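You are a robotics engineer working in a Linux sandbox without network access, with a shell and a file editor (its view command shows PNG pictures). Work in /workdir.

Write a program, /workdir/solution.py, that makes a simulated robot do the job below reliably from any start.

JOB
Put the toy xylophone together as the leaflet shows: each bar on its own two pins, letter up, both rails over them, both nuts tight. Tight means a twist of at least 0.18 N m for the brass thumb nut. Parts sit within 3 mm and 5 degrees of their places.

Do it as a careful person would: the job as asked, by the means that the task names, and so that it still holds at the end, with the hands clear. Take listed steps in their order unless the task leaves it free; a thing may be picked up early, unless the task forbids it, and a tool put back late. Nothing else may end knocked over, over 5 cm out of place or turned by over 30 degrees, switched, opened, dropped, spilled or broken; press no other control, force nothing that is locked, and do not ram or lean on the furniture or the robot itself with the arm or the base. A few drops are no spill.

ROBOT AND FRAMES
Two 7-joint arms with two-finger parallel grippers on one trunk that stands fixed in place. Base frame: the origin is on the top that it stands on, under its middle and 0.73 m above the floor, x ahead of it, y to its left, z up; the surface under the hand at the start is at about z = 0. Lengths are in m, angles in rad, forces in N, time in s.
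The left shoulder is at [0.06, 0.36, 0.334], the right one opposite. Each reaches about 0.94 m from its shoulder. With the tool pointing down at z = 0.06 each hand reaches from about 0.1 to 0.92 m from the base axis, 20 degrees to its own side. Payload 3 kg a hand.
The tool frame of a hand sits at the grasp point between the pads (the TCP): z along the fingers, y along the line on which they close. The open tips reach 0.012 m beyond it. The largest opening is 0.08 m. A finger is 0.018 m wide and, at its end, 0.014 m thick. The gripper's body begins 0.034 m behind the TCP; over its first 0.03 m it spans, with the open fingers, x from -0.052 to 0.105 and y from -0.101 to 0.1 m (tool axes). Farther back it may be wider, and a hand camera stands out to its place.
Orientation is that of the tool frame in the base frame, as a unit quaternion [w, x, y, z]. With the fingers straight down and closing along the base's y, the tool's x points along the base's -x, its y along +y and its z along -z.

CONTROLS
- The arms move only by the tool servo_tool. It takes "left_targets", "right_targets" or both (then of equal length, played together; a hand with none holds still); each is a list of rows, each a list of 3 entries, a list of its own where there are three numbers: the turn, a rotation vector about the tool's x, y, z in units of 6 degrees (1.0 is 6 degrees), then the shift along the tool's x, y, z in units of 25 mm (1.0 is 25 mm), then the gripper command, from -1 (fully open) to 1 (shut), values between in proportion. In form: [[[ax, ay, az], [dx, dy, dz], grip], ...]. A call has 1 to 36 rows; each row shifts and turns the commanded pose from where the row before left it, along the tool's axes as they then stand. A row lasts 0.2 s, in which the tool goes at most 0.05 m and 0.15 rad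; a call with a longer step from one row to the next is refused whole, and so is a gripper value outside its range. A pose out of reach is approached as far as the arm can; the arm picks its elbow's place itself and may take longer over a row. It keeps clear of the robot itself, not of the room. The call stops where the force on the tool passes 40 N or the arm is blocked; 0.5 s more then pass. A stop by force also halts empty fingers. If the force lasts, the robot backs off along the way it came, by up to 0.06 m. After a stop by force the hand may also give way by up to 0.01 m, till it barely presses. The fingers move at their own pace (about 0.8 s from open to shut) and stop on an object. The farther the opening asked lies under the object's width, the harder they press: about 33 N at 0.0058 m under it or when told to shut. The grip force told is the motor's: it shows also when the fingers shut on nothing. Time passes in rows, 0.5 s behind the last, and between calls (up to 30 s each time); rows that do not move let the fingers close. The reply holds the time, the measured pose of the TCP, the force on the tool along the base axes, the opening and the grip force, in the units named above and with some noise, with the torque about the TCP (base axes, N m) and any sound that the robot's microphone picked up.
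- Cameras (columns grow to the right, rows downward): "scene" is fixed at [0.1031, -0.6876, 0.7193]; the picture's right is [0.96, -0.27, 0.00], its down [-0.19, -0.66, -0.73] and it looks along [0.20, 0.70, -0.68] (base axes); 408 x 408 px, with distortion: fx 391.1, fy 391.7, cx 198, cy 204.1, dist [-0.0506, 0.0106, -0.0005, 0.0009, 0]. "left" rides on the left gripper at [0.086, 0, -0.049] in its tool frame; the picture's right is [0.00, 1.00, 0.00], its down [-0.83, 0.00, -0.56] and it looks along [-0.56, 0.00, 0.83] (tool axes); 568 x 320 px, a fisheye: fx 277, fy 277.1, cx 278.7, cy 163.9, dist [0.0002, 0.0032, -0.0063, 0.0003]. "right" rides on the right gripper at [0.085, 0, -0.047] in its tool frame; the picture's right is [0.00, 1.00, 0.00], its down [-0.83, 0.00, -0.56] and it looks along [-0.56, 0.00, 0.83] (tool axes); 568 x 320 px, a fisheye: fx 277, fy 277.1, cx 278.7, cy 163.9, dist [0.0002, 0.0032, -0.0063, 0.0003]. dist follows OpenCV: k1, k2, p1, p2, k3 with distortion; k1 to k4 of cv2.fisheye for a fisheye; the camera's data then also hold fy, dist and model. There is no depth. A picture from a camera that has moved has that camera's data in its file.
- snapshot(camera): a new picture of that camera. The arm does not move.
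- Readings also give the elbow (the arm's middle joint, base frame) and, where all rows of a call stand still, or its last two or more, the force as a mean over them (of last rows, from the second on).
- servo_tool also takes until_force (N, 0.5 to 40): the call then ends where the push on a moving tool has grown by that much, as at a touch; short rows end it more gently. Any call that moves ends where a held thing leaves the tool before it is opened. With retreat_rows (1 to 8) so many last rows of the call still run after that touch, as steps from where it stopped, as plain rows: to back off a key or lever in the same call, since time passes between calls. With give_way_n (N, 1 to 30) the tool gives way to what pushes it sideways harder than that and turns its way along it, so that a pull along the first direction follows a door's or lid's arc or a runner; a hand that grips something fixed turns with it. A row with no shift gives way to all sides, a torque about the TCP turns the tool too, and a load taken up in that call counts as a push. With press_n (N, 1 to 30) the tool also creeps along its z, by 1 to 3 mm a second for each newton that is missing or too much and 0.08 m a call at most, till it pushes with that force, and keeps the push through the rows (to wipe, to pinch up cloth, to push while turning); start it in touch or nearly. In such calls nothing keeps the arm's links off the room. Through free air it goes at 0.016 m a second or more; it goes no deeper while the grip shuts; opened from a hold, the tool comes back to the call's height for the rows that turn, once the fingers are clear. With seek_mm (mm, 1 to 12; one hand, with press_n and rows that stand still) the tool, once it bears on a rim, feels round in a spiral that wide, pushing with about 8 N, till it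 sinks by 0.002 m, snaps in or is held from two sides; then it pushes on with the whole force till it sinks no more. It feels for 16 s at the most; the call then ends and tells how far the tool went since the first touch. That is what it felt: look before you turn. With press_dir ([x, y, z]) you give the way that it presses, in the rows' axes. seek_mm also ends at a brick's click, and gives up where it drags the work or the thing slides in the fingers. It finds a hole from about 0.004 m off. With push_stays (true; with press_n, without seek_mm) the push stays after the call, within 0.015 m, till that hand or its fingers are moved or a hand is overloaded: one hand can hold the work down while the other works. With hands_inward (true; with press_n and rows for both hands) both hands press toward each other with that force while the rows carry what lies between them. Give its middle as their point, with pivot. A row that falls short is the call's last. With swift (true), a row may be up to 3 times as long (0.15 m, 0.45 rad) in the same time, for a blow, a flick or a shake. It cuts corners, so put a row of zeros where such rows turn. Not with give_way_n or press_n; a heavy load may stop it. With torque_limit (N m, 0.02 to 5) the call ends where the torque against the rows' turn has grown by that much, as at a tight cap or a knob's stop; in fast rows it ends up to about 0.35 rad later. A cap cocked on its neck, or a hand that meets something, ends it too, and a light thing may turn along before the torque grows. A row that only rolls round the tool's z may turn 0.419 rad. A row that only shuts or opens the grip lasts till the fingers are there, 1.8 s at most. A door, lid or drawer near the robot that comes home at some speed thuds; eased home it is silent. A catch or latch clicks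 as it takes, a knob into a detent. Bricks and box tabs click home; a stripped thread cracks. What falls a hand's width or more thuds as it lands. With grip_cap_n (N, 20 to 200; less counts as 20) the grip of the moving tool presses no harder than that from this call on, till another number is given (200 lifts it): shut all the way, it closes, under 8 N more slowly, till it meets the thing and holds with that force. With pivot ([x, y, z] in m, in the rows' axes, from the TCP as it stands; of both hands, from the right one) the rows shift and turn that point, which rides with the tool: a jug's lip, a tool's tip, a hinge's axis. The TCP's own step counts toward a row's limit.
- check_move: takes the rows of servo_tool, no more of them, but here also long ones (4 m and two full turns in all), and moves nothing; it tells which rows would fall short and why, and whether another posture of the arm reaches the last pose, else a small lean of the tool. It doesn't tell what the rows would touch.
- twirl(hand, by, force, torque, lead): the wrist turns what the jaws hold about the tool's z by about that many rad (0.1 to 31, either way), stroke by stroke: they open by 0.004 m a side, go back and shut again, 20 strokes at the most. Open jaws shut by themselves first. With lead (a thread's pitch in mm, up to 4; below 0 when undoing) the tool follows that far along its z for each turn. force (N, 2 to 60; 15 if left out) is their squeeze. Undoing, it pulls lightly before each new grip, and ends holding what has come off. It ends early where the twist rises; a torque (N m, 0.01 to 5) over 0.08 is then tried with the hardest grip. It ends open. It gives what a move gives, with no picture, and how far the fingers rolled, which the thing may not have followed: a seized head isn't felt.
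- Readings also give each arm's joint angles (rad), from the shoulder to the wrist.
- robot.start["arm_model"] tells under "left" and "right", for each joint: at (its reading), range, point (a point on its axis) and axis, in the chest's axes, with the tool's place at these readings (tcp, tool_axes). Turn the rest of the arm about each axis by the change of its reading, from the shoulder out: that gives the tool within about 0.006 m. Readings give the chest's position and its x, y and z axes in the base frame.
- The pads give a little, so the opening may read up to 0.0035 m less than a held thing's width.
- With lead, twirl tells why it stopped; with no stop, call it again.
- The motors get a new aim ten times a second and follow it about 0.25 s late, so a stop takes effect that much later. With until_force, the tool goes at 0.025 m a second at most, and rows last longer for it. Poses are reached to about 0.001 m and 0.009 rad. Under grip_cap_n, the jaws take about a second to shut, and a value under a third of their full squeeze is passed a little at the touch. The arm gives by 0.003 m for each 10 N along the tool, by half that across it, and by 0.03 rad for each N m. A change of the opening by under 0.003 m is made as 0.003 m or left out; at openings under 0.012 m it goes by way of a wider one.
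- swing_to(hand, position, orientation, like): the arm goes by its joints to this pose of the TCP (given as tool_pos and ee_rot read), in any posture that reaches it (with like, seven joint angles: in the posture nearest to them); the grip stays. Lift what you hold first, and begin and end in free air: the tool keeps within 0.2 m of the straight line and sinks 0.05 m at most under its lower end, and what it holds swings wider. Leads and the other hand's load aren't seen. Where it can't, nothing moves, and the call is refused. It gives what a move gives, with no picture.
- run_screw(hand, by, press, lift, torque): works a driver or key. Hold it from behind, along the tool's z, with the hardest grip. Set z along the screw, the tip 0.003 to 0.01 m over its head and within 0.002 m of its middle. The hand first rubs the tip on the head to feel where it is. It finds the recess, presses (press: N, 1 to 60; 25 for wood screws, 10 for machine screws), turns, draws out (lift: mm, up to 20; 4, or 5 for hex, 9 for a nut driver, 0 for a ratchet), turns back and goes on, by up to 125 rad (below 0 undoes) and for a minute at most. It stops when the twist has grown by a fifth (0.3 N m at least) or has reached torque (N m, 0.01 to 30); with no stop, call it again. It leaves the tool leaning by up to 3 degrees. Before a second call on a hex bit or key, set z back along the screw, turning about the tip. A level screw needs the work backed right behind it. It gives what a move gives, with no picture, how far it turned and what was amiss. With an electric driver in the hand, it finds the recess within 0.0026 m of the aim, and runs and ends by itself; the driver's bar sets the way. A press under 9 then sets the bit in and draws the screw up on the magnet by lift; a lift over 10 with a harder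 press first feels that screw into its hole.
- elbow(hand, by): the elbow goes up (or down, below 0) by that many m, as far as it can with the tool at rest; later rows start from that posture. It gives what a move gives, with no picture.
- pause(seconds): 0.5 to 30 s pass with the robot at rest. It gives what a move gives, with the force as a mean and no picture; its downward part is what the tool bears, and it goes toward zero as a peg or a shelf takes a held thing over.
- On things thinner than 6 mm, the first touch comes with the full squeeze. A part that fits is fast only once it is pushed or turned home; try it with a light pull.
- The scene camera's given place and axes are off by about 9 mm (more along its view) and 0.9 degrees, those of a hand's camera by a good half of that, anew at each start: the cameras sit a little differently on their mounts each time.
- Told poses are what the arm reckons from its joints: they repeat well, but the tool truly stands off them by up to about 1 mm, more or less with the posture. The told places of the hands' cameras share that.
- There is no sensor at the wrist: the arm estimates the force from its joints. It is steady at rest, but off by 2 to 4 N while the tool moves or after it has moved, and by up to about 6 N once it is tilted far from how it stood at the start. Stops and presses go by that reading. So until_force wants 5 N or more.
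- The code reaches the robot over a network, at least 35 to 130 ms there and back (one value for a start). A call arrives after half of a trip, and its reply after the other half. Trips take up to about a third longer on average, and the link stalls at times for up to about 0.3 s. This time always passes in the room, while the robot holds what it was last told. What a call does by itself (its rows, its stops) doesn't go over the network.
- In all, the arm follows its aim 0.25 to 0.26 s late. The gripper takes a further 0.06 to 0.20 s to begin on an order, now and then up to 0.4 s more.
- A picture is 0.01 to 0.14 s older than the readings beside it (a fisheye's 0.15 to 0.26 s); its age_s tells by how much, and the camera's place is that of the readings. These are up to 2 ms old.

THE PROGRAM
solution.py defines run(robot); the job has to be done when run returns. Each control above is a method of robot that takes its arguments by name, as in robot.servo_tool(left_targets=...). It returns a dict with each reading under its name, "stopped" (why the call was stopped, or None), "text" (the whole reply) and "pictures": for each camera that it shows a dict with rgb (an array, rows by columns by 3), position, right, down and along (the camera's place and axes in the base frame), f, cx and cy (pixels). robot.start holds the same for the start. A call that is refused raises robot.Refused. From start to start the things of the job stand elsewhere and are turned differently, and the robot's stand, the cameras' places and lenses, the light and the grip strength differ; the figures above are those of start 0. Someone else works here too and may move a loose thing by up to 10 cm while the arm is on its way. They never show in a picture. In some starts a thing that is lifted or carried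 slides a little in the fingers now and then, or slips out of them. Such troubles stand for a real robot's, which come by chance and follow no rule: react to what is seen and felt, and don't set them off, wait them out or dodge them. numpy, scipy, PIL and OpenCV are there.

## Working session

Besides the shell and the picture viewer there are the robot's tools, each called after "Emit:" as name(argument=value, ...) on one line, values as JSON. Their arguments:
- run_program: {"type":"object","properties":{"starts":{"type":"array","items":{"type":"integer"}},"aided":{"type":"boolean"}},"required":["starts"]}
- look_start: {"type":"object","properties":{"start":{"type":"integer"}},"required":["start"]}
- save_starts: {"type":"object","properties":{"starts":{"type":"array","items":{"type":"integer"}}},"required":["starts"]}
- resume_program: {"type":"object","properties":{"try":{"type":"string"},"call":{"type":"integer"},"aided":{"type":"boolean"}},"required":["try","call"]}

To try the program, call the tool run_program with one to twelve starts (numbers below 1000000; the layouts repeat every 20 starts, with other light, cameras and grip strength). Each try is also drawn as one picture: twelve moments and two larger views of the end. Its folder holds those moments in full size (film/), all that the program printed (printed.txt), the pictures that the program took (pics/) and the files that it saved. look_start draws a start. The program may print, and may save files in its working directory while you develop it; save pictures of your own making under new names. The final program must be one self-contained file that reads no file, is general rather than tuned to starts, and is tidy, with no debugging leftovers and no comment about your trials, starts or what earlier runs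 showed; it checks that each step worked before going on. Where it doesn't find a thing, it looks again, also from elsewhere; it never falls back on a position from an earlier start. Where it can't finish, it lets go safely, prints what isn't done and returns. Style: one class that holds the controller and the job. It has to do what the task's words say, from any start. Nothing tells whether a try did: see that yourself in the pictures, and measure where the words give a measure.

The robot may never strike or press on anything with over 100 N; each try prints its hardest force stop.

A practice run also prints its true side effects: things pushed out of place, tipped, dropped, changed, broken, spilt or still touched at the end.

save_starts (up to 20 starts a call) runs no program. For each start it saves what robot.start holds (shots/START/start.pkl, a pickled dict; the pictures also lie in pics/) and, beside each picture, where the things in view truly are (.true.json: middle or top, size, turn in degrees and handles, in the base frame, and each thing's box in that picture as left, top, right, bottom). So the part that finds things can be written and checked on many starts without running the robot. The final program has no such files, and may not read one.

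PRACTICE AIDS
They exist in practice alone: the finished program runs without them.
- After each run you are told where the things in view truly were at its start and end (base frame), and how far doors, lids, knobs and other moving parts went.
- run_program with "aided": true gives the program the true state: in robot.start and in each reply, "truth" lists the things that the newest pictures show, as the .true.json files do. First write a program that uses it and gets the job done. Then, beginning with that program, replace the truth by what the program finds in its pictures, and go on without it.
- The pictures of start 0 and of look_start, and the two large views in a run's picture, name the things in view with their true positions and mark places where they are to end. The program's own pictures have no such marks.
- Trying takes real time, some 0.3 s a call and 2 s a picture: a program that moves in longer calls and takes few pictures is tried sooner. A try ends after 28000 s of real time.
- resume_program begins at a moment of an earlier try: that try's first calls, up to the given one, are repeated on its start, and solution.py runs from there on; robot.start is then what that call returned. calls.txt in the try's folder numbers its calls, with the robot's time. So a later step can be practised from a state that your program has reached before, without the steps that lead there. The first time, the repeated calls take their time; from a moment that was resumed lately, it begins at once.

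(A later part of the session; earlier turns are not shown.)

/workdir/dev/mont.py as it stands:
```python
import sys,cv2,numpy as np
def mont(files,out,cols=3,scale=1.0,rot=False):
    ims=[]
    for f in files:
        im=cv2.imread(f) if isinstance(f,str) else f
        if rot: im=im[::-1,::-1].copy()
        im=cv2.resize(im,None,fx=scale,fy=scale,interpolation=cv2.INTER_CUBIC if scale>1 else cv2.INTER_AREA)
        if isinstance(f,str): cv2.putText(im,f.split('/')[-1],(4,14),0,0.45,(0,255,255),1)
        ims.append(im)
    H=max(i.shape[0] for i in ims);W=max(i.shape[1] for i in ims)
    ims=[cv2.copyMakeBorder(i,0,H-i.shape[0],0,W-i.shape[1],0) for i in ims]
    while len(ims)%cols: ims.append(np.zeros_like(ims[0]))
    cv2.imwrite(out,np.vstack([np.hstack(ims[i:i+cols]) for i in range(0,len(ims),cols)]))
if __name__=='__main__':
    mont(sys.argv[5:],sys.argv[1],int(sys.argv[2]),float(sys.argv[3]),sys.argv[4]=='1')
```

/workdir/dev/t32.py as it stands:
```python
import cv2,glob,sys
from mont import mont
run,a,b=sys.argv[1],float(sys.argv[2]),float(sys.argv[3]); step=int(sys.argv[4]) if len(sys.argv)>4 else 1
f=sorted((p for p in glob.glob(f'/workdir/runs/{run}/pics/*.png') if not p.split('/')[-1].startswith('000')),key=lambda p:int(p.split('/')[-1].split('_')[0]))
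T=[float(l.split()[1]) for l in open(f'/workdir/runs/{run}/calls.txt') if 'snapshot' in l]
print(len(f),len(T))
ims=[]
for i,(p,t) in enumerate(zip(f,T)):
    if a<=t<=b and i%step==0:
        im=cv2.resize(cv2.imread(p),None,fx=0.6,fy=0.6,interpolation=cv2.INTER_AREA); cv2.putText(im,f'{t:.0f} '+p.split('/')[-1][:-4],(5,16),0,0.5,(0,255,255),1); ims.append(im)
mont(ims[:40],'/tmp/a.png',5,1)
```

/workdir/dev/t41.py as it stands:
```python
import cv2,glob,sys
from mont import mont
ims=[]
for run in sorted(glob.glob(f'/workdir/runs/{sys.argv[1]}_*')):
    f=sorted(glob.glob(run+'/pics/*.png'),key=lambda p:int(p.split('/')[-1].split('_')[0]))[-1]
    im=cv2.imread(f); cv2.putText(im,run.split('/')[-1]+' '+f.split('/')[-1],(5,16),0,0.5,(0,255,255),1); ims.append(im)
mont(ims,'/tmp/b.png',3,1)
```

Emit:
run_program(starts=[128,130,131,133,134,135,136,137,138,139,144])

```text
start 128: the program ran to its end; ended at 1290 s after 891 calls; force stops 0; side effects: none; picture: runs/055_start128/film.png
truly, at the start (base frame, m): xylophone frame middle [0.275, 0.001, 0.035], turned -93.0 degrees; blue tone bar middle [0.293, 0.225, 0.021], turned -90.0 degrees; red tone bar middle [0.293, 0.275, 0.021], turned -90.0 degrees; pink tone bar middle [0.293, 0.325, 0.021], turned -90.0 degrees; yellow tone bar middle [0.293, 0.375, 0.021], turned -90.0 degrees; keeper rail middle [0.35, 0.425, 0.021], turned 0.0 degrees; green tone bar middle [0.293, -0.222, 0.021], turned -91.0 degrees; purple tone bar middle [0.291, -0.272, 0.021], turned -91.0 degrees; orange tone bar middle [0.29, -0.322, 0.021], turned -91.0 degrees; teal tone bar middle [0.289, -0.372, 0.021], turned -91.0 degrees; keeper rail middle [0.345, -0.423, 0.021], turned -1.0 degrees; brass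 thumb nut middle [0.479, 0.311, 0.017], turned -45.0 degrees; brass thumb nut middle [0.504, -0.244, 0.011], turned 160.0 degrees; xylophone leaflet middle [0.604, 0.001, 0.133], turned -90.0 degrees; pale parts board middle [0.342, -0.323, 0.01], turned -91.0 degrees; dark parts board middle [0.345, 0.325, 0.01], turned -90.0 degrees
truly, at the end (base frame, m): xylophone frame middle [0.276, 0.001, 0.035], turned -93.0 degrees; blue tone bar middle [0.272, -0.053, 0.036], turned -93.0 degrees; red tone bar middle [0.283, 0.121, 0.036], turned -93.0 degrees; pink tone bar middle [0.269, -0.118, 0.036], turned -94.0 degrees; yellow tone bar middle [0.279, 0.055, 0.036], turned -93.0 degrees; keeper rail middle [0.241, 0.003, 0.052], turned -90.0 degrees; green tone bar middle [0.277, 0.022, 0.036], turned -94.0 degrees; purple tone bar middle [0.27, -0.085, 0.036], turned -94.0 degrees; orange tone bar middle [0.281, 0.088, 0.036], turned -93.0 degrees; teal tone bar middle [0.275, -0.019, 0.036], turned -94.0 degrees; keeper rail middle [0.31, -0.001, 0.052], turned 83.0 degrees; brass thumb nut middle [0.241, 0.003, 0.066], turned -103.0 degrees; brass thumb nut middle [0.311, -0.001, 0.066], turned -72.0 degrees; buggy wing middle [0.45, 0.6, 0.043], turned -90.0 degrees; dark parts board middle [0.345, 0.325, 0.01], turned -90.0 degrees; pale parts board middle [0.343, -0.324, 0.01], turned -92.0 degrees
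The xylophone is put together.

start 130: the program ran to its end; ended at 1153 s after 782 calls; force stops 0; side effects: none; picture: runs/055_start130/film.png
truly, at the start (base frame, m): xylophone frame middle [0.357, 0.009, 0.035], turned -91.0 degrees; blue tone bar middle [0.293, 0.225, 0.021], turned -90.0 degrees; red tone bar middle [0.293, 0.275, 0.021], turned -90.0 degrees; pink tone bar middle [0.293, 0.325, 0.021], turned -90.0 degrees; yellow tone bar middle [0.293, 0.375, 0.021], turned -90.0 degrees; keeper rail middle [0.35, 0.425, 0.021], turned 0.0 degrees; green tone bar middle [0.293, -0.198, 0.021], turned -94.0 degrees; purple tone bar middle [0.289, -0.248, 0.021], turned -94.0 degrees; orange tone bar middle [0.285, -0.297, 0.021], turned -94.0 degrees; teal tone bar middle [0.281, -0.347, 0.021], turned -94.0 degrees; keeper rail middle [0.335, -0.402, 0.021], turned -4.0 degrees; brass thumb nut middle [0.483, 0.383, 0.017], turned -84.0 degrees; brass thumb nut middle [0.433, -0.222, 0.017], turned 62.0 degrees; xylophone leaflet middle [0.624, 0.02, 0.133], turned -89.0 degrees; pale parts board middle [0.337, -0.301, 0.01], turned -94.0 degrees
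truly, at the end (base frame, m): xylophone frame middle [0.356, 0.008, 0.035], turned -91.0 degrees; blue tone bar middle [0.356, -0.045, 0.036], turned -91.0 degrees; red tone bar middle [0.357, 0.128, 0.036], turned -91.0 degrees; pink tone bar middle [0.355, -0.111, 0.036], turned -90.0 degrees; yellow tone bar middle [0.357, 0.062, 0.036], turned -91.0 degrees; keeper rail middle [0.321, 0.008, 0.052], turned -87.0 degrees; green tone bar middle [0.357, 0.029, 0.036], turned -91.0 degrees; purple tone bar middle [0.356, -0.078, 0.036], turned -90.0 degrees; orange tone bar middle [0.358, 0.095, 0.036], turned -90.0 degrees; teal tone bar middle [0.357, -0.012, 0.036], turned -91.0 degrees; keeper rail middle [0.391, 0.009, 0.052], turned -94.0 degrees; brass thumb nut middle [0.322, 0.009, 0.066], turned 165.0 degrees; brass thumb nut middle [0.391, 0.008, 0.066], turned -171.0 degrees; buggy wing middle [0.45, 0.6, 0.043], turned -90.0 degrees; dark parts board middle [0.345, 0.325, 0.01], turned -90.0 degrees; pale parts board middle [0.337, -0.301, 0.01], turned -94.0 degrees
The xylophone is put together.

start 131: the program ran to its end; ended at 1184 s after 801 calls; force stops 0; side effects: none; picture: runs/055_start131/film.png
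truly, at the start (base frame, m): xylophone frame middle [0.224, -0.041, 0.035], turned 180.0 degrees; blue tone bar middle [0.292, 0.225, 0.021], turned -90.0 degrees; red tone bar middle [0.292, 0.275, 0.021], turned -90.0 degrees; pink tone bar middle [0.292, 0.325, 0.021], turned -90.0 degrees; yellow tone bar middle [0.292, 0.375, 0.021], turned -90.0 degrees; keeper rail middle [0.35, 0.425, 0.021], turned 0.0 degrees; green tone bar middle [0.287, -0.189, 0.021], turned -93.0 degrees; purple tone bar middle [0.285, -0.239, 0.021], turned -93.0 degrees; orange tone bar middle [0.282, -0.289, 0.021], turned -93.0 degrees; teal tone bar middle [0.28, -0.339, 0.021], turned -93.0 degrees; keeper rail middle [0.335, -0.392, 0.021], turned -3.0 degrees; brass thumb nut middle [0.468, 0.261, 0.017], turned -152.0 degrees; brass thumb nut middle [0.424, -0.195, 0.017], turned 121.0 degrees; xylophone leaflet middle [0.608, 0.009, 0.133], turned -91.0 degrees; pale parts board middle [0.335, -0.292, 0.01], turned -93.0 degrees
truly, at the end (base frame, m): xylophone frame middle [0.224, -0.039, 0.035], turned -180.0 degrees; blue tone bar middle [0.17, -0.038, 0.036], turned -180.0 degrees; red tone bar middle [0.344, -0.039, 0.036], turned -180.0 degrees; pink tone bar middle [0.104, -0.039, 0.036], turned -180.0 degrees; yellow tone bar middle [0.278, -0.039, 0.036], turned 180.0 degrees; keeper rail middle [0.223, -0.004, 0.052], turned -177.0 degrees; green tone bar middle [0.244, -0.039, 0.036], turned 180.0 degrees; purple tone bar middle [0.137, -0.039, 0.036], turned -180.0 degrees; orange tone bar middle [0.311, -0.039, 0.036], turned -180.0 degrees; teal tone bar middle [0.203, -0.039, 0.036], turned -180.0 degrees; keeper rail middle [0.224, -0.074, 0.052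], turned 177.0 degrees; brass thumb nut middle [0.224, -0.004, 0.066], turned 127.0 degrees; brass thumb nut middle [0.224, -0.073, 0.066], turned 100.0 degrees; buggy wing middle [0.45, 0.6, 0.043], turned -90.0 degrees; dark parts board middle [0.345, 0.325, 0.01], turned -90.0 degrees; buggy aerial middle [0.45, 0.655, 0.058], turned -90.0 degrees
truly, parts that move: window sash turns from 0 (shut) to 80 (open) degrees: 0 at the start, 0 to 0 on the way, 0 at the end
The xylophone is put together.

start 133: the program ran to its end; ended at 1154 s after 781 calls; force stops 0; side effects: none; picture: runs/055_start133/film.png
truly, at the start (base frame, m): xylophone frame middle [0.353, 0.013, 0.035], turned -81.0 degrees; blue tone bar middle [0.293, 0.225, 0.021], turned -90.0 degrees; red tone bar middle [0.293, 0.275, 0.021], turned -90.0 degrees; pink tone bar middle [0.293, 0.325, 0.021], turned -90.0 degrees; yellow tone bar middle [0.293, 0.375, 0.021], turned -90.0 degrees; keeper rail middle [0.35, 0.425, 0.021], turned 0.0 degrees; green tone bar middle [0.287, -0.199, 0.021], turned -92.0 degrees; purple tone bar middle [0.285, -0.249, 0.021], turned -92.0 degrees; orange tone bar middle [0.283, -0.299, 0.021], turned -92.0 degrees; teal tone bar middle [0.281, -0.349, 0.021], turned -92.0 degrees; keeper rail middle [0.336, -0.401, 0.021], turned -2.0 degrees; brass thumb nut middle [0.458, 0.322, 0.017], turned -9.0 degrees; brass thumb nut middle [0.499, -0.228, 0.009], turned 56.0 degrees; xylophone leaflet middle [0.61, 0.034, 0.133], turned -91.0 degrees; pale parts board middle [0.335, -0.301, 0.01], turned -92.0 degrees; window handle middle [0.779, 0.106, 0.644], turned to 0.0 degrees (shut 0.0, open 90.0)
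truly, at the end (base frame, m): xylophone frame middle [0.353, 0.012, 0.035], turned -81.0 degrees; blue tone bar middle [0.361, -0.04, 0.036], turned -81.0 degrees; red tone bar middle [0.335, 0.131, 0.036], turned -81.0 degrees; pink tone bar middle [0.372, -0.106, 0.036], turned -81.0 degrees; yellow tone bar middle [0.344, 0.065, 0.036], turned -81.0 degrees; keeper rail middle [0.319, 0.006, 0.052], turned -78.0 degrees; green tone bar middle [0.35, 0.033, 0.036], turned -81.0 degrees; purple tone bar middle [0.366, -0.073, 0.036], turned -81.0 degrees; orange tone bar middle [0.34, 0.098, 0.036], turned -81.0 degrees; teal tone bar middle [0.355, -0.008, 0.036], turned -81.0 degrees; keeper rail middle [0.387, 0.018, 0.052], turned -85.0 degrees; brass thumb nut middle [0.318, 0.007, 0.066], turned -114.0 degrees; brass thumb nut middle [0.387, 0.018, 0.066], turned 72.0 degrees; buggy wing middle [0.45, 0.6, 0.043], turned -90.0 degrees; dark parts board middle [0.345, 0.325, 0.01], turned -90.0 degrees; buggy aerial middle [0.45, 0.655, 0.058], turned -90.0 degrees
truly, parts that move: window handle turns from 0 (shut) to 90 (open) degrees: 0 at the start, 0 to 0 on the way, 0 at the end; window sash turns from 0 (shut) to 80 (open) degrees: 0 at the start, 0 to 0 on the way, 0 at the end
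The xylophone is put together.

start 134: the program ran to its end; ended at 1124 s after 752 calls; force stops 0; side effects: none; picture: runs/055_start134/film.png
truly, at the start (base frame, m): xylophone frame middle [0.32, -0.016, 0.035], turned 97.0 degrees; blue tone bar middle [0.292, 0.225, 0.021], turned -90.0 degrees; red tone bar middle [0.292, 0.275, 0.021], turned -90.0 degrees; pink tone bar middle [0.292, 0.325, 0.021], turned -90.0 degrees; yellow tone bar middle [0.292, 0.375, 0.021], turned -90.0 degrees; keeper rail middle [0.35, 0.425, 0.021], turned 0.0 degrees; green tone bar middle [0.295, -0.224, 0.021], turned -90.0 degrees; purple tone bar middle [0.295, -0.274, 0.021], turned -90.0 degrees; orange tone bar middle [0.295, -0.324, 0.021], turned -90.0 degrees; teal tone bar middle [0.295, -0.374, 0.021], turned -90.0 degrees; keeper rail middle [0.353, -0.424, 0.021], turned 0.0 degrees; brass thumb nut middle [0.4, 0.238, 0.017], turned -138.0 degrees; brass thumb nut middle [0.442, -0.342, 0.017], turned -177.0 degrees; xylophone leaflet middle [0.62, 0.006, 0.133], turned -90.0 degrees; pale parts board middle [0.347, -0.324, 0.01], turned -90.0 degrees; dark parts board middle [0.345, 0.325, 0.01], turned -90.0 degrees
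truly, at the end (base frame, m): xylophone frame middle [0.319, -0.014, 0.035], turned 97.0 degrees; blue tone bar middle [0.312, 0.039, 0.036], turned 97.0 degrees; red tone bar middle [0.334, -0.133, 0.036], turned 97.0 degrees; pink tone bar middle [0.305, 0.104, 0.036], turned 97.0 degrees; yellow tone bar middle [0.326, -0.067, 0.036], turned 97.0 degrees; keeper rail middle [0.354, -0.011, 0.052], turned -80.0 degrees; green tone bar middle [0.322, -0.035, 0.036], turned 97.0 degrees; purple tone bar middle [0.309, 0.072, 0.036], turned 97.0 degrees; orange tone bar middle [0.33, -0.101, 0.036], turned 97.0 degrees; teal tone bar middle [0.317, 0.006, 0.036], turned 97.0 degrees; keeper rail middle [0.285, -0.018, 0.052], turned 94.0 degrees; brass thumb nut middle [0.354, -0.01, 0.066], turned 177.0 degrees; brass thumb nut middle [0.285, -0.019, 0.066], turned -161.0 degrees; buggy wing middle [0.45, 0.6, 0.043], turned -90.0 degrees; pale parts board middle [0.347, -0.324, 0.01], turned -90.0 degrees; dark parts board middle [0.345, 0.325, 0.01], turned -90.0 degrees
The xylophone is put together.

start 135: the program ran to its end; ended at 1320 s after 840 calls; force stops 0; side effects: none; picture: runs/055_start135/film.png
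truly, at the start (base frame, m): xylophone frame middle [0.325, 0.026, 0.035], turned 8.0 degrees; blue tone bar middle [0.293, 0.225, 0.021], turned -90.0 degrees; red tone bar middle [0.292, 0.275, 0.021], turned -90.0 degrees; pink tone bar middle [0.292, 0.325, 0.021], turned -90.0 degrees; yellow tone bar middle [0.292, 0.375, 0.021], turned -90.0 degrees; keeper rail middle [0.35, 0.425, 0.021], turned 0.0 degrees; green tone bar middle [0.282, -0.204, 0.021], turned -89.0 degrees; purple tone bar middle [0.283, -0.254, 0.021], turned -89.0 degrees; orange tone bar middle [0.284, -0.304, 0.021], turned -89.0 degrees; teal tone bar middle [0.284, -0.354, 0.021], turned -89.0 degrees; keeper rail middle [0.342, -0.403, 0.021], turned 1.0 degrees; brass thumb nut middle [0.474, 0.182, 0.013], turned -4.0 degrees; brass thumb nut middle [0.405, -0.188, 0.017], turned -100.0 degrees; xylophone leaflet middle [0.611, 0.034, 0.133], turned -89.0 degrees; pale parts board middle [0.336, -0.303, 0.01], turned -89.0 degrees; dark parts board middle [0.345, 0.325, 0.01], turned -90.0 degrees
truly, at the end (base frame, m): xylophone frame middle [0.325, 0.025, 0.035], turned 8.0 degrees; blue tone bar middle [0.378, 0.033, 0.036], turned 9.0 degrees; red tone bar middle [0.207, 0.008, 0.036], turned 8.0 degrees; pink tone bar middle [0.444, 0.043, 0.036], turned 9.0 degrees; yellow tone bar middle [0.273, 0.018, 0.036], turned 9.0 degrees; keeper rail middle [0.33, -0.009, 0.052], turned 12.0 degrees; green tone bar middle [0.305, 0.022, 0.036], turned 9.0 degrees; purple tone bar middle [0.411, 0.038, 0.036], turned 8.0 degrees; orange tone bar middle [0.24, 0.013, 0.036], turned 9.0 degrees; teal tone bar middle [0.345, 0.028, 0.036], turned 8.0 degrees; keeper rail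 middle [0.32, 0.06, 0.052], turned -175.0 degrees; brass thumb nut middle [0.33, -0.009, 0.066], turned -150.0 degrees; brass thumb nut middle [0.32, 0.06, 0.066], turned -112.0 degrees; buggy wing middle [0.45, 0.6, 0.043], turned -90.0 degrees; dark parts board middle [0.345, 0.325, 0.009], turned -90.0 degrees; pale parts board middle [0.336, -0.303, 0.01], turned -89.0 degrees
The xylophone is put together.

start 136: the program ran to its end; ended at 1120 s after 746 calls; force stops 0; side effects: none; picture: runs/055_start136/film.png
truly, at the start (base frame, m): xylophone frame middle [0.295, 0.009, 0.035], turned -170.0 degrees; blue tone bar middle [0.292, 0.225, 0.021], turned -90.0 degrees; red tone bar middle [0.292, 0.275, 0.021], turned -90.0 degrees; pink tone bar middle [0.292, 0.325, 0.021], turned -90.0 degrees; yellow tone bar middle [0.292, 0.375, 0.021], turned -90.0 degrees; keeper rail middle [0.35, 0.425, 0.021], turned 0.0 degrees; green tone bar middle [0.287, -0.226, 0.021], turned -90.0 degrees; purple tone bar middle [0.287, -0.276, 0.021], turned -90.0 degrees; orange tone bar middle [0.287, -0.326, 0.021], turned -90.0 degrees; teal tone bar middle [0.286, -0.376, 0.021], turned -90.0 degrees; keeper rail middle [0.344, -0.427, 0.021], turned 0.0 degrees; brass thumb nut middle [0.483, 0.279, 0.017], turned 41.0 degrees; brass thumb nut middle [0.432, -0.254, 0.017], turned 108.0 degrees; xylophone leaflet middle [0.62, -0.006, 0.133], turned -90.0 degrees; pale parts board middle [0.339, -0.327, 0.01], turned -90.0 degrees; window sash middle [0.852, -0.042, 0.685], turned to 0.0 degrees (shut 0.0, open 80.0)
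truly, at the end (base frame, m): xylophone frame middle [0.296, 0.008, 0.035], turned -170.0 degrees; blue tone bar middle [0.243, -0.001, 0.036], turned -170.0 degrees; red tone bar middle [0.414, 0.028, 0.036], turned -170.0 degrees; pink tone bar middle [0.178, -0.012, 0.036], turned -170.0 degrees; yellow tone bar middle [0.349, 0.017, 0.036], turned -170.0 degrees; keeper rail middle [0.29, 0.042, 0.052], turned 13.0 degrees; green tone bar middle [0.316, 0.011, 0.036], turned -170.0 degrees; purple tone bar middle [0.21, -0.006, 0.036], turned -170.0 degrees; orange tone bar middle [0.381, 0.022, 0.036], turned -170.0 degrees; teal tone bar middle [0.275, 0.004, 0.036], turned -170.0 degrees; keeper rail middle [0.302, -0.026, 0.052], turned 6.0 degrees; brass thumb nut middle [0.29, 0.042, 0.066], turned -29.0 degrees; brass thumb nut middle [0.302, -0.026, 0.066], turned 157.0 degrees; buggy wing middle [0.45, 0.6, 0.043], turned -90.0 degrees; dark parts board middle [0.345, 0.325, 0.01], turned -90.0 degrees; pale parts board middle [0.339, -0.327, 0.01], turned -90.0 degrees
truly, parts that move: window sash turns from 0 (shut) to 80 (open) degrees: 0 at the start, 0 to 0 on the way, 0 at the end
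The xylophone is put together.

start 137: the program ran to its end; ended at 1156 s after 767 calls; force stops 0; side effects: none; picture: runs/055_start137/film.png
truly, at the start (base frame, m): xylophone frame middle [0.372, 0.009, 0.035], turned 75.0 degrees; blue tone bar middle [0.292, 0.225, 0.021], turned -90.0 degrees; red tone bar middle [0.292, 0.275, 0.021], turned -90.0 degrees; pink tone bar middle [0.292, 0.325, 0.021], turned -90.0 degrees; yellow tone bar middle [0.292, 0.375, 0.021], turned -90.0 degrees; keeper rail middle [0.35, 0.425, 0.021], turned 0.0 degrees; green tone bar middle [0.293, -0.205, 0.021], turned -90.0 degrees; purple tone bar middle [0.293, -0.255, 0.021], turned -90.0 degrees; orange tone bar middle [0.293, -0.305, 0.021], turned -90.0 degrees; teal tone bar middle [0.293, -0.355, 0.021], turned -90.0 degrees; keeper rail middle [0.35, -0.405, 0.021], turned 0.0 degrees; brass thumb nut middle [0.48, 0.356, 0.017], turned -101.0 degrees; brass thumb nut middle [0.473, -0.301, 0.017], turned 100.0 degrees; xylophone leaflet middle [0.621, -0.012, 0.133], turned -88.0 degrees; pale parts board middle [0.345, -0.305, 0.01], turned -90.0 degrees; dark parts board middle [0.345, 0.325, 0.01], turned -90.0 degrees
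truly, at the end (base frame, m): xylophone frame middle [0.374, 0.009, 0.035], turned 75.0 degrees; blue tone bar middle [0.388, 0.061, 0.036], turned 75.0 degrees; red tone bar middle [0.343, -0.107, 0.036], turned 75.0 degrees; pink tone bar middle [0.405, 0.124, 0.036], turned 75.0 degrees; yellow tone bar middle [0.36, -0.043, 0.036], turned 75.0 degrees; keeper rail middle [0.407, 0.0, 0.052], turned -102.0 degrees; green tone bar middle [0.368, -0.011, 0.036], turned 75.0 degrees; purple tone bar middle [0.396, 0.092, 0.036], turned 75.0 degrees; orange tone bar middle [0.352, -0.074, 0.036], turned 75.0 degrees; teal tone bar middle [0.379, 0.029, 0.036], turned 75.0 degrees; keeper rail middle [0.34, 0.018, 0.052], turned 72.0 degrees; brass thumb nut middle [0.34, 0.018, 0.066], turned -168.0 degrees; brass thumb nut middle [0.407, 0.0, 0.066], turned -144.0 degrees; buggy wing middle [0.45, 0.6, 0.043], turned -90.0 degrees; dark parts board middle [0.345, 0.325, 0.01], turned -90.0 degrees; pale parts board middle [0.345, -0.305, 0.01], turned -90.0 degrees
The xylophone is put together.

start 138: the program ran to its end; ended at 1230 s after 835 calls; force stops 0; side effects: none; picture: runs/055_start138/film.png
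truly, at the start (base frame, m): xylophone frame middle [0.289, 0.011, 0.035], turned -78.0 degrees; blue tone bar middle [0.292, 0.225, 0.021], turned -90.0 degrees; red tone bar middle [0.292, 0.275, 0.021], turned -90.0 degrees; pink tone bar middle [0.292, 0.325, 0.021], turned -90.0 degrees; yellow tone bar middle [0.292, 0.375, 0.021], turned -90.0 degrees; keeper rail middle [0.35, 0.425, 0.021], turned 0.0 degrees; green tone bar middle [0.289, -0.217, 0.021], turned -89.0 degrees; purple tone bar middle [0.289, -0.267, 0.021], turned -89.0 degrees; orange tone bar middle [0.29, -0.317, 0.021], turned -89.0 degrees; teal tone bar middle [0.291, -0.367, 0.021], turned -89.0 degrees; keeper rail middle [0.349, -0.416, 0.021], turned 1.0 degrees; brass thumb nut middle [0.47, 0.211, 0.017], turned 90.0 degrees; brass thumb nut middle [0.435, -0.34, 0.017], turned -166.0 degrees; xylophone leaflet middle [0.618, -0.025, 0.133], turned -92.0 degrees; pale parts board middle [0.343, -0.316, 0.01], turned -89.0 degrees; dark parts board middle [0.345, 0.325, 0.01], turned -90.0 degrees
truly, at the end (base frame, m): xylophone frame middle [0.29, 0.01, 0.035], turned -78.0 degrees; blue tone bar middle [0.301, -0.043, 0.036], turned -78.0 degrees; red tone bar middle [0.265, 0.127, 0.036], turned -77.0 degrees; pink tone bar middle [0.315, -0.107, 0.036], turned -78.0 degrees; yellow tone bar middle [0.278, 0.062, 0.036], turned -78.0 degrees; keeper rail middle [0.255, 0.002, 0.052], turned -74.0 degrees; green tone bar middle [0.285, 0.03, 0.036], turned -78.0 degrees; purple tone bar middle [0.309, -0.075, 0.036], turned -78.0 degrees; orange tone bar middle [0.272, 0.095, 0.036], turned -78.0 degrees; teal tone bar middle [0.294, -0.01, 0.036], turned -78.0 degrees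; keeper rail middle [0.323, 0.018, 0.052], turned 99.0 degrees; brass thumb nut middle [0.256, 0.003, 0.066], turned 57.0 degrees; brass thumb nut middle [0.324, 0.018, 0.066], turned -142.0 degrees; buggy wing middle [0.45, 0.6, 0.043], turned -90.0 degrees; dark parts board middle [0.345, 0.325, 0.01], turned -90.0 degrees; pale parts board middle [0.343, -0.316, 0.01], turned -89.0 degrees
The xylophone is put together.

start 139: the program ran to its end; ended at 1110 s after 743 calls; force stops 0; side effects: none; picture: runs/055_start139/film.png
truly, at the start (base frame, m): xylophone frame middle [0.283, 0.006, 0.035], turned -88.0 degrees; blue tone bar middle [0.292, 0.225, 0.021], turned -90.0 degrees; red tone bar middle [0.292, 0.275, 0.021], turned -90.0 degrees; pink tone bar middle [0.292, 0.325, 0.021], turned -90.0 degrees; yellow tone bar middle [0.292, 0.375, 0.021], turned -90.0 degrees; keeper rail middle [0.35, 0.425, 0.021], turned 0.0 degrees; green tone bar middle [0.275, -0.208, 0.021], turned -89.0 degrees; purple tone bar middle [0.276, -0.258, 0.021], turned -89.0 degrees; orange tone bar middle [0.277, -0.308, 0.021], turned -89.0 degrees; teal tone bar middle [0.278, -0.358, 0.021], turned -89.0 degrees; keeper rail middle [0.337, -0.407, 0.021], turned 1.0 degrees; brass thumb nut middle [0.419, 0.359, 0.017], turned -17.0 degrees; brass thumb nut middle [0.458, -0.214, 0.017], turned -36.0 degrees; xylophone leaflet middle [0.617, -0.013, 0.133], turned -88.0 degrees; pale parts board middle [0.33, -0.307, 0.01], turned -89.0 degrees
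truly, at the end (base frame, m): xylophone frame middle [0.281, 0.008, 0.035], turned -87.0 degrees; blue tone bar middle [0.284, -0.045, 0.036], turned -87.0 degrees; red tone bar middle [0.276, 0.128, 0.036], turned -87.0 degrees; pink tone bar middle [0.287, -0.111, 0.036], turned -88.0 degrees; yellow tone bar middle [0.279, 0.062, 0.036], turned -87.0 degrees; keeper rail middle [0.247, 0.006, 0.052], turned -84.0 degrees; green tone bar middle [0.281, 0.029, 0.036], turned -88.0 degrees; purple tone bar middle [0.286, -0.078, 0.036], turned -87.0 degrees; orange tone bar middle [0.277, 0.095, 0.036], turned -87.0 degrees; teal tone bar middle [0.282, -0.013, 0.036], turned -87.0 degrees; keeper rail middle [0.316, 0.01, 0.052], turned -91.0 degrees; brass thumb nut middle [0.246, 0.007, 0.066], turned -124.0 degrees; brass thumb nut middle [0.315, 0.01, 0.066], turned -24.0 degrees; buggy wing middle [0.45, 0.6, 0.043], turned -90.0 degrees; dark parts board middle [0.345, 0.325, 0.01], turned -90.0 degrees; pale parts board middle [0.33, -0.307, 0.01], turned -89.0 degrees
The xylophone is put together.

start 144: the program ran to its end; ended at 1272 s after 826 calls; force stops 0; side effects: none; picture: runs/055_start144/film.png
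truly, at the start (base frame, m): xylophone frame middle [0.352, 0.027, 0.035], turned -89.0 degrees; blue tone bar middle [0.292, 0.225, 0.021], turned -90.0 degrees; red tone bar middle [0.292, 0.275, 0.021], turned -90.0 degrees; pink tone bar middle [0.292, 0.325, 0.021], turned -90.0 degrees; yellow tone bar middle [0.292, 0.375, 0.021], turned -90.0 degrees; keeper rail middle [0.35, 0.425, 0.021], turned 0.0 degrees; green tone bar middle [0.282, -0.195, 0.021], turned -92.0 degrees; purple tone bar middle [0.28, -0.245, 0.021], turned -92.0 degrees; orange tone bar middle [0.278, -0.295, 0.021], turned -92.0 degrees; teal tone bar middle [0.276, -0.345, 0.021], turned -92.0 degrees; keeper rail middle [0.331, -0.397, 0.021], turned -2.0 degrees; brass thumb nut middle [0.451, 0.298, 0.017], turned 137.0 degrees; brass thumb nut middle [0.402, -0.236, 0.017], turned 137.0 degrees; xylophone leaflet middle [0.608, -0.048, 0.133], turned -88.0 degrees; pale parts board middle [0.33, -0.297, 0.01], turned -92.0 degrees; dark parts board middle [0.345, 0.325, 0.01], turned -90.0 degrees
truly, at the end (base frame, m): xylophone frame middle [0.353, 0.029, 0.035], turned -90.0 degrees; blue tone bar middle [0.353, -0.025, 0.036], turned -90.0 degrees; red tone bar middle [0.353, 0.149, 0.036], turned -90.0 degrees; pink tone bar middle [0.351, -0.091, 0.036], turned -90.0 degrees; yellow tone bar middle [0.353, 0.082, 0.036], turned -90.0 degrees; keeper rail middle [0.318, 0.029, 0.052], turned -87.0 degrees; green tone bar middle [0.353, 0.049, 0.036], turned -90.0 degrees; purple tone bar middle [0.352, -0.058, 0.036], turned -90.0 degrees; orange tone bar middle [0.353, 0.115, 0.036], turned -90.0 degrees; teal tone bar middle [0.352, 0.008, 0.036], turned -91.0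 degrees; keeper rail middle [0.387, 0.029, 0.052], turned -94.0 degrees; brass thumb nut middle [0.318, 0.029, 0.066], turned 83.0 degrees; brass thumb nut middle [0.387, 0.028, 0.066], turned 145.0 degrees; buggy wing middle [0.45, 0.6, 0.043], turned -90.0 degrees; dark parts board middle [0.345, 0.325, 0.01], turned -90.0 degrees; buggy aerial middle [0.45, 0.655, 0.058], turned -90.0 degrees
The xylophone is put together.
```

```bash
cd /workdir/dev; python3 t41.py 055; cmp ../solution.py final_v11.py && cmp ../solution.py ../runs/055_start144/solution.py && echo same; grep -n "open(\|pickle\|truth\|print(" ../solution.py; tail -22 ../solution.py; for r in ../runs/055_*; do echo $r $(grep -c snapshot $r/calls.txt); done; python3 t32.py 055_start135 560 1000 2; cp /tmp/a.png /tmp/a1.png; python3 t32.py 055_start144 130 1000 3; cp /tmp/a.png /tmp/a2.png
```

```text
same
457:def footprint(solids, yaw):
921:        scores = np.array([cv2.filter2D(shown, -1, footprint(subject.solids, yaw),
1306:            bare = cv2.filter2D(shown, -1, footprint(mat.solids, yaw).clip(0), borderType=cv2.BORDER_CONSTANT)
1571:        print("The xylophone is put together.")
1573:        print(f"Stopped: {trouble}. Not done: {', '.join(part.name for part in job.parts if not part.done)}.")
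        for parts, sought in ((self.bars, self.bars + self.rails), (self.rails, self.rails), (self.nuts, self.nuts)):
            self.survey([part for part in sought if part.pose is None])
            for part in parts:
                self.put_on(part)
            self.inspect(parts)

    def clear_hands(self):
        for hand in SIDES:
            self.set_down(hand)
        for hand in SIDES:
            self.set_jaws(hand, 0.04)
            self.park(hand)


def run(robot):
    job = Xylophone(robot)
    try:
        job.assemble()
        print("The xylophone is put together.")
    except Exception as trouble:        # whatever stopped the job, the hands have to let go
        print(f"Stopped: {trouble}. Not done: {', '.join(part.name for part in job.parts if not part.done)}.")
    job.clear_hands()
../runs/055_start128 143
../runs/055_start130 121
../runs/055_start131 124
../runs/055_start133 130
../runs/055_start134 118
../runs/055_start135 136
../runs/055_start136 115
../runs/055_start137 126
../runs/055_start138 133
../runs/055_start139 118
../runs/055_start144 128
136 136
128 128
```

View /tmp/b.png

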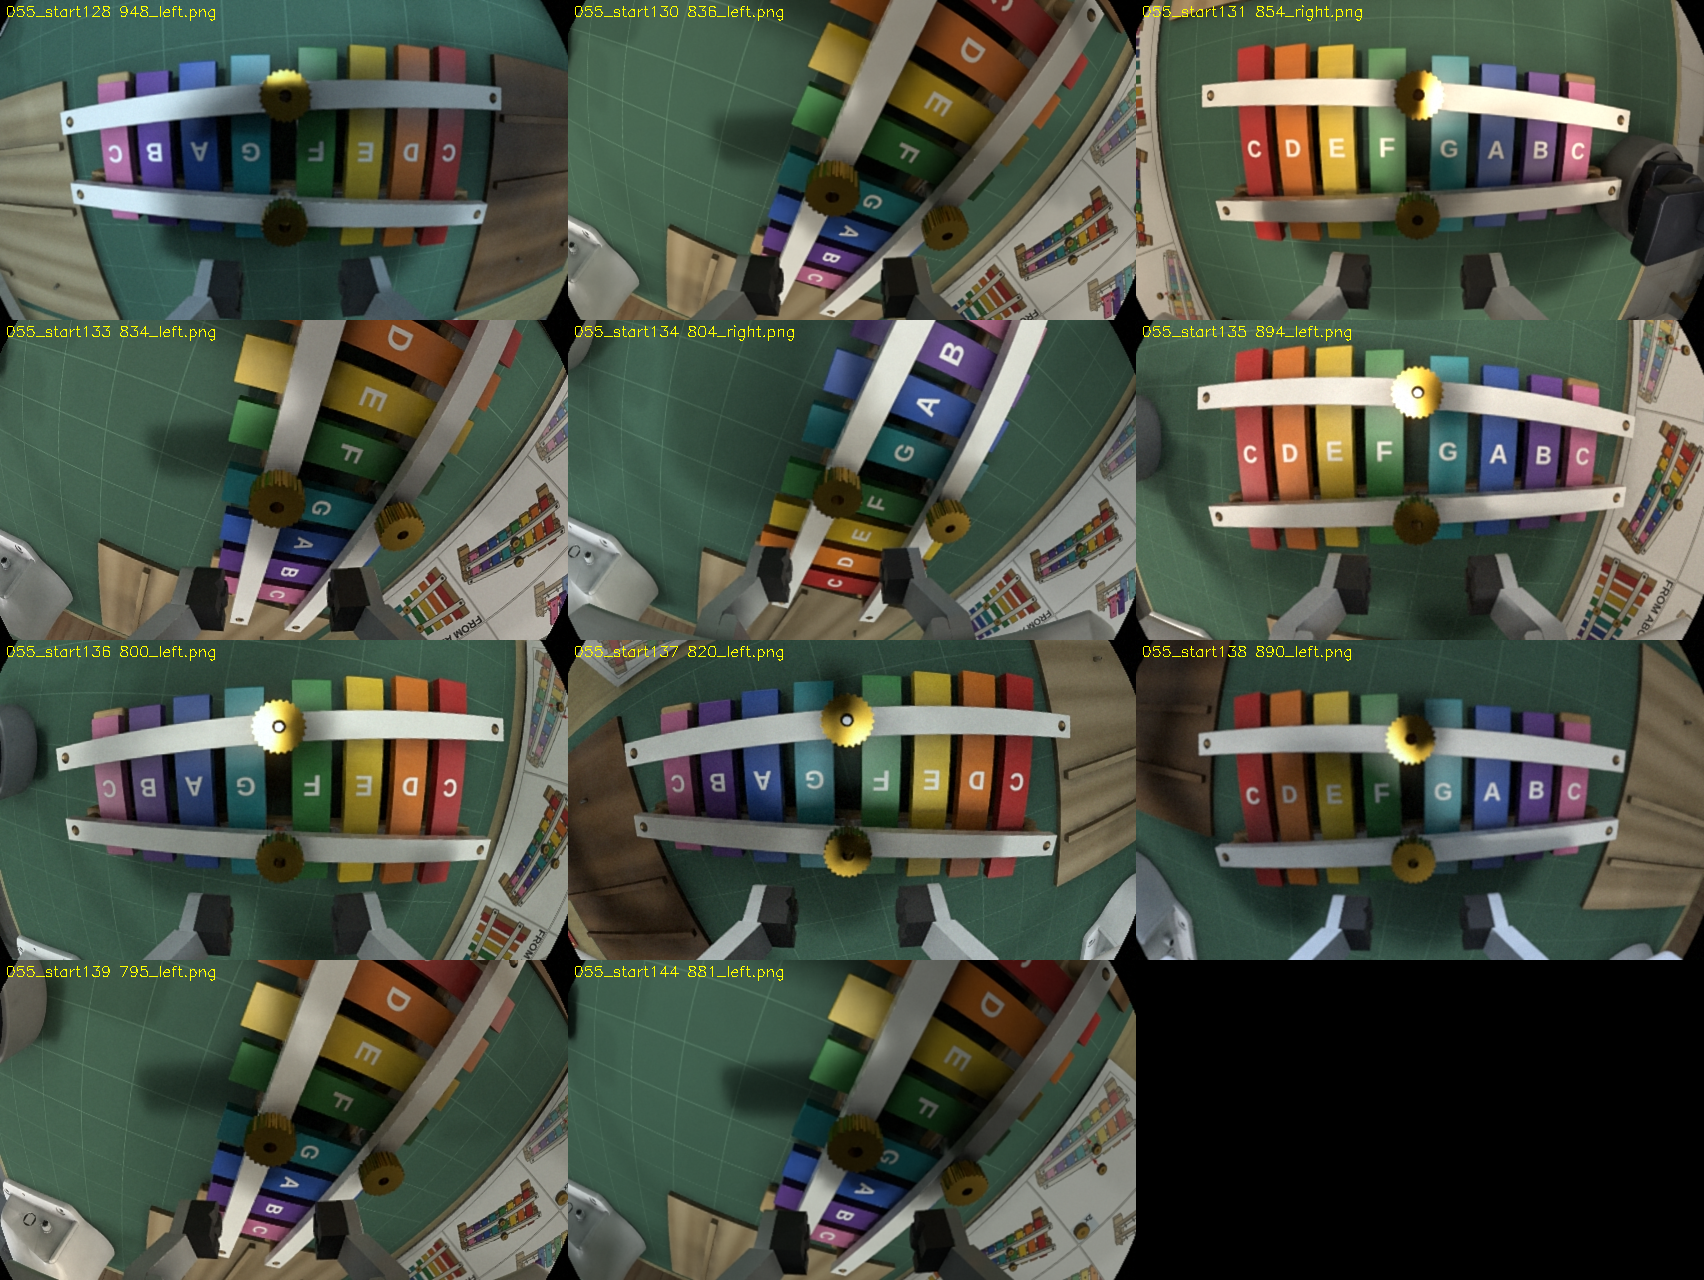

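View /tmp/a1.png

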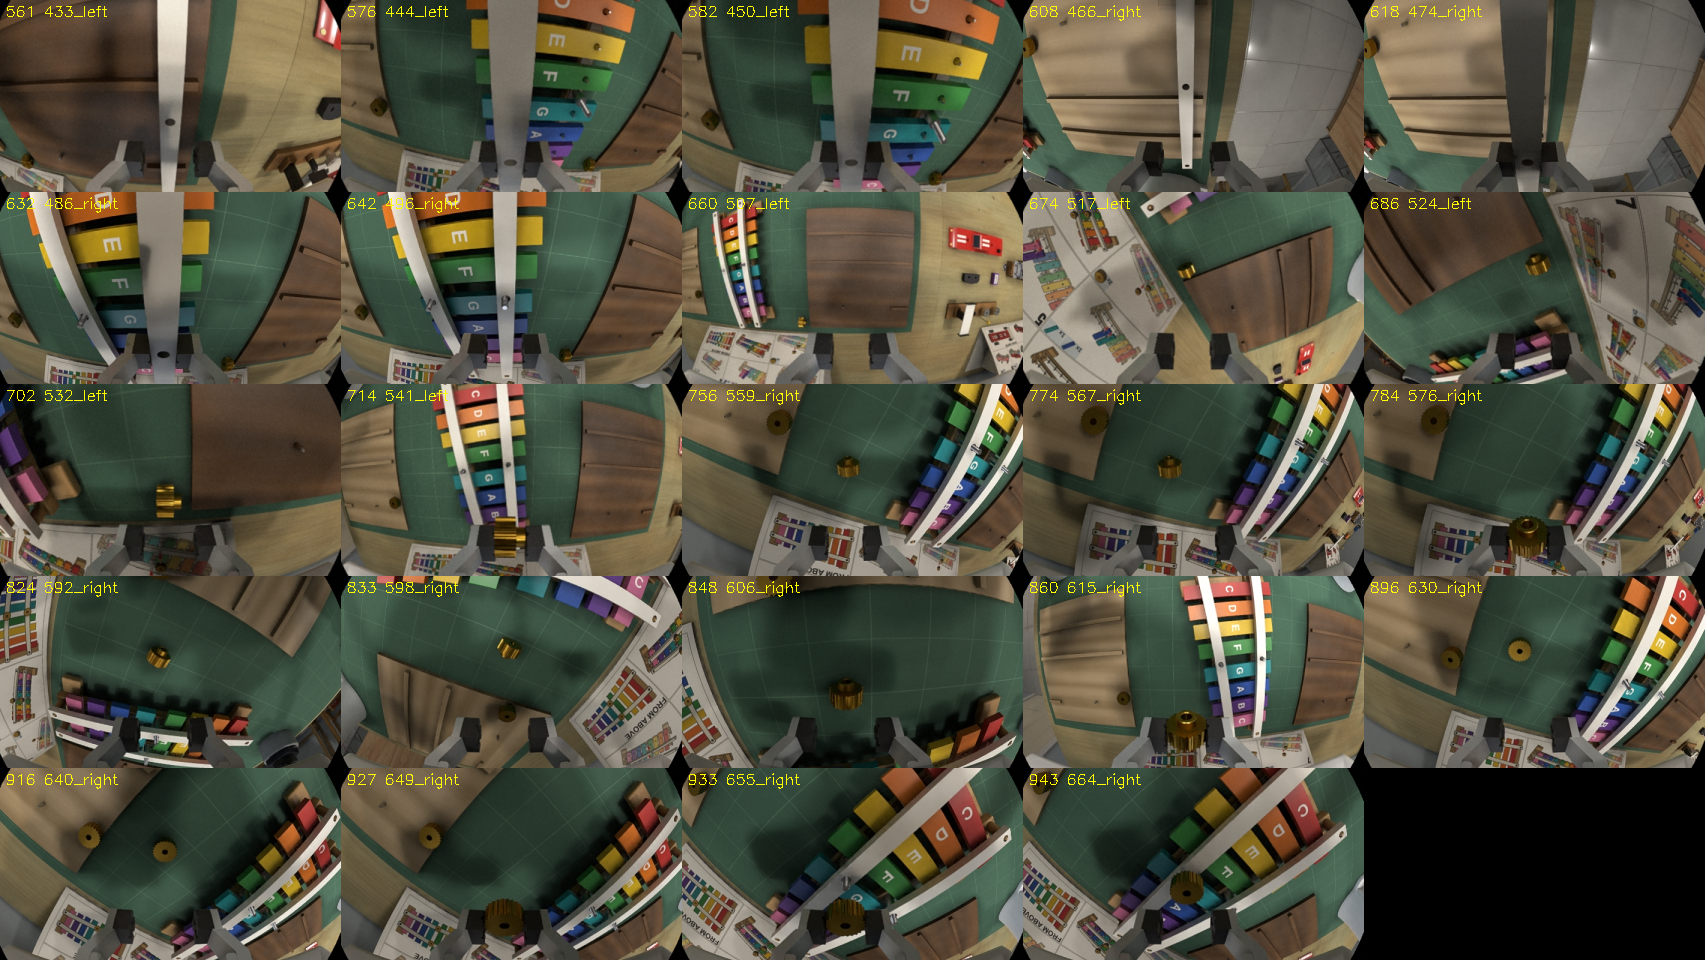

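View /tmp/a2.png

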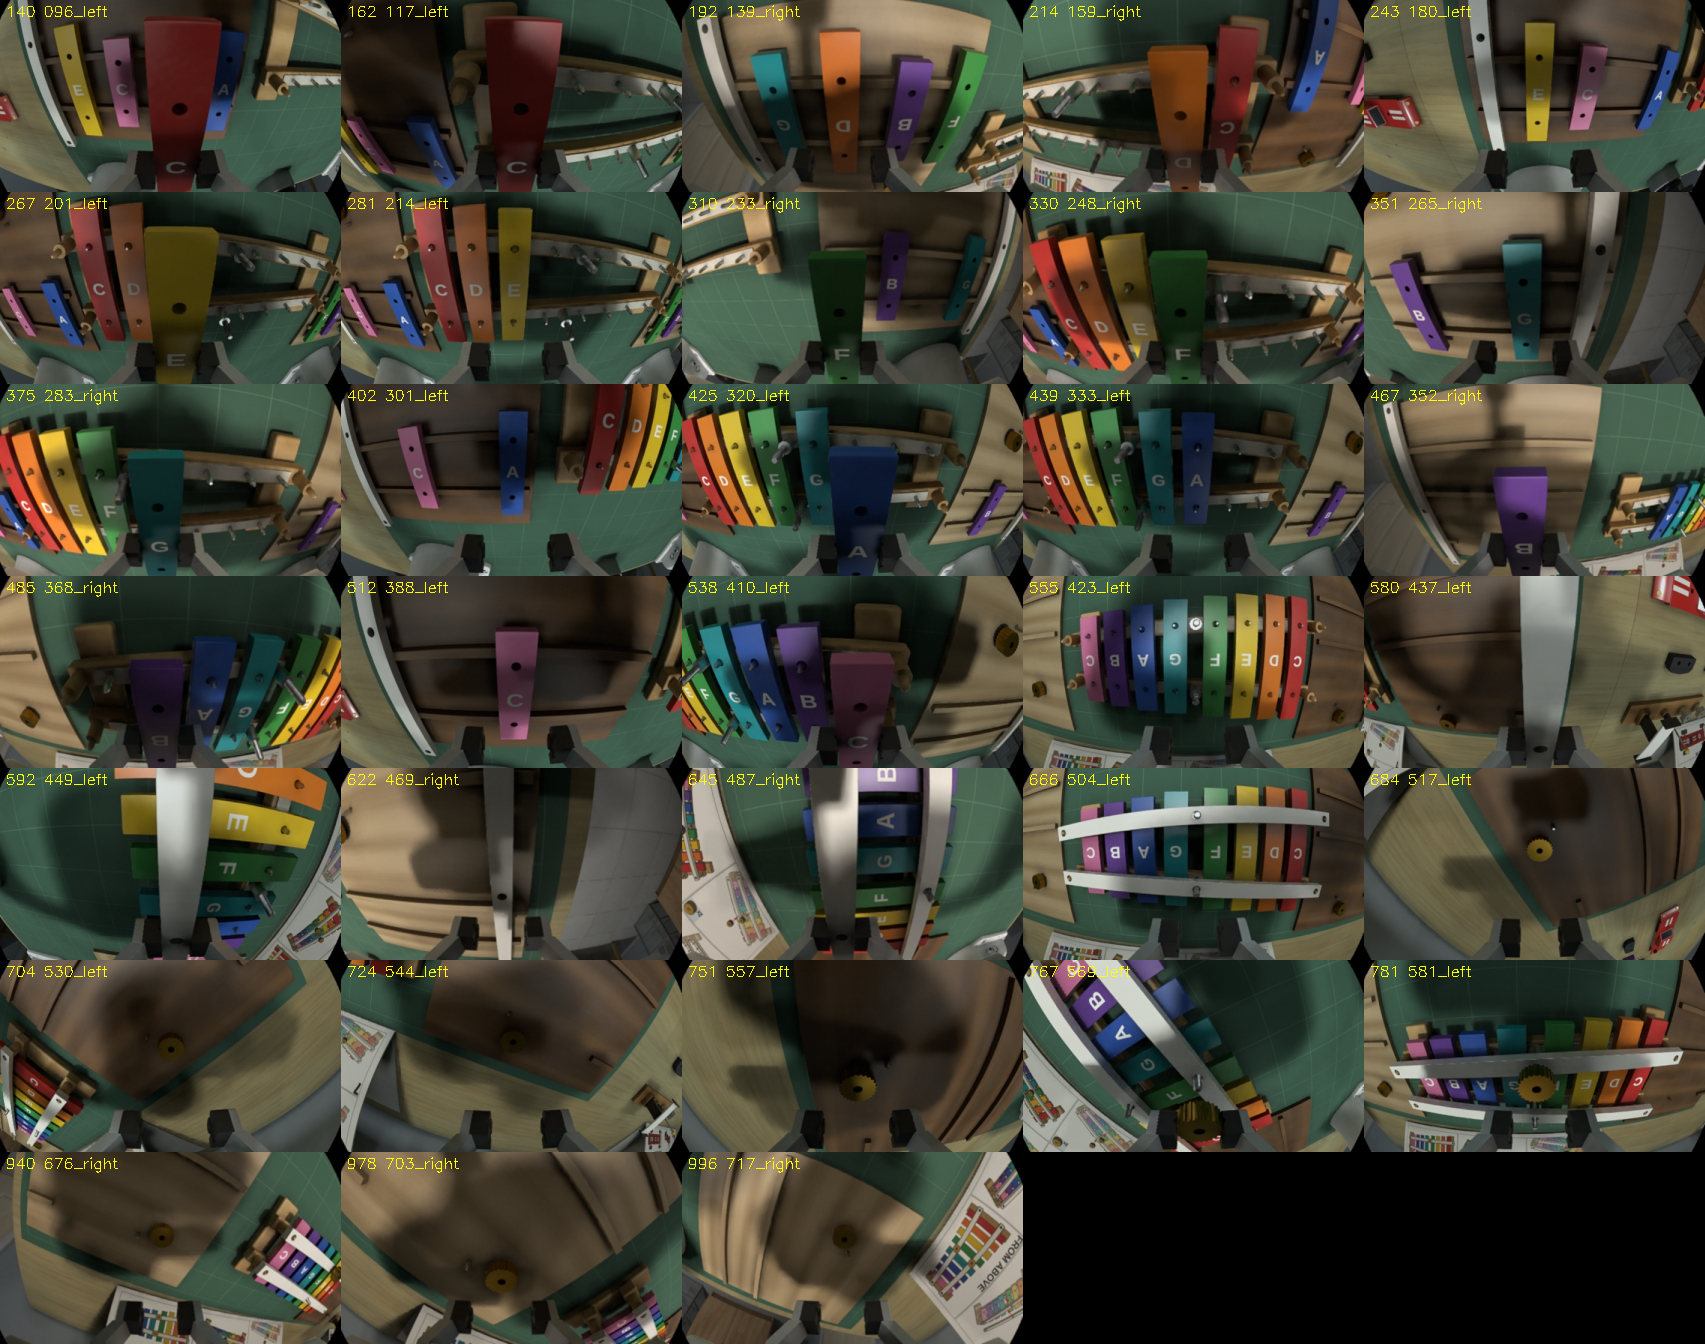

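Emit:
save_starts(starts=[200,201,202,203,204,205,206,207,208,209,210,211,212,213,214,215,216,217,218,219])

```text
shots/200: start.pkl, pics/000_scene.true.json, pics/000_right.true.json, pics/000_left.true.json
shots/201: start.pkl, pics/000_scene.true.json, pics/000_right.true.json, pics/000_left.true.json
shots/202: start.pkl, pics/000_scene.true.json, pics/000_right.true.json, pics/000_left.true.json
shots/203: start.pkl, pics/000_scene.true.json, pics/000_right.true.json, pics/000_left.true.json
shots/204: start.pkl, pics/000_scene.true.json, pics/000_right.true.json, pics/000_left.true.json
shots/205: start.pkl, pics/000_scene.true.json, pics/000_right.true.json, pics/000_left.true.json
shots/206: start.pkl, pics/000_scene.true.json, pics/000_right.true.json, pics/000_left.true.json
shots/207: start.pkl, pics/000_scene.true.json, pics/000_right.true.json, pics/000_left.true.json
shots/208: start.pkl, pics/000_scene.true.json, pics/000_right.true.json, pics/000_left.true.json
shots/209: start.pkl, pics/000_scene.true.json, pics/000_right.true.json, pics/000_left.true.json
shots/210: start.pkl, pics/000_scene.true.json, pics/000_right.true.json, pics/000_left.true.json
shots/211: start.pkl, pics/000_scene.true.json, pics/000_right.true.json, pics/000_left.true.json
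shots/212: start.pkl, pics/000_scene.true.json, pics/000_right.true.json, pics/000_left.true.json
shots/213: start.pkl, pics/000_scene.true.json, pics/000_right.true.json, pics/000_left.true.json
shots/214: start.pkl, pics/000_scene.true.json, pics/000_right.true.json, pics/000_left.true.json
shots/215: start.pkl, pics/000_scene.true.json, pics/000_right.true.json, pics/000_left.true.json
shots/216: start.pkl, pics/000_scene.true.json, pics/000_right.true.json, pics/000_left.true.json
shots/217: start.pkl, pics/000_scene.true.json, pics/000_right.true.json, pics/000_left.true.json
shots/218: start.pkl, pics/000_scene.true.json, pics/000_right.true.json, pics/000_left.true.json
shots/219: start.pkl, pics/000_scene.true.json, pics/000_right.true.json, pics/000_left.true.json
```

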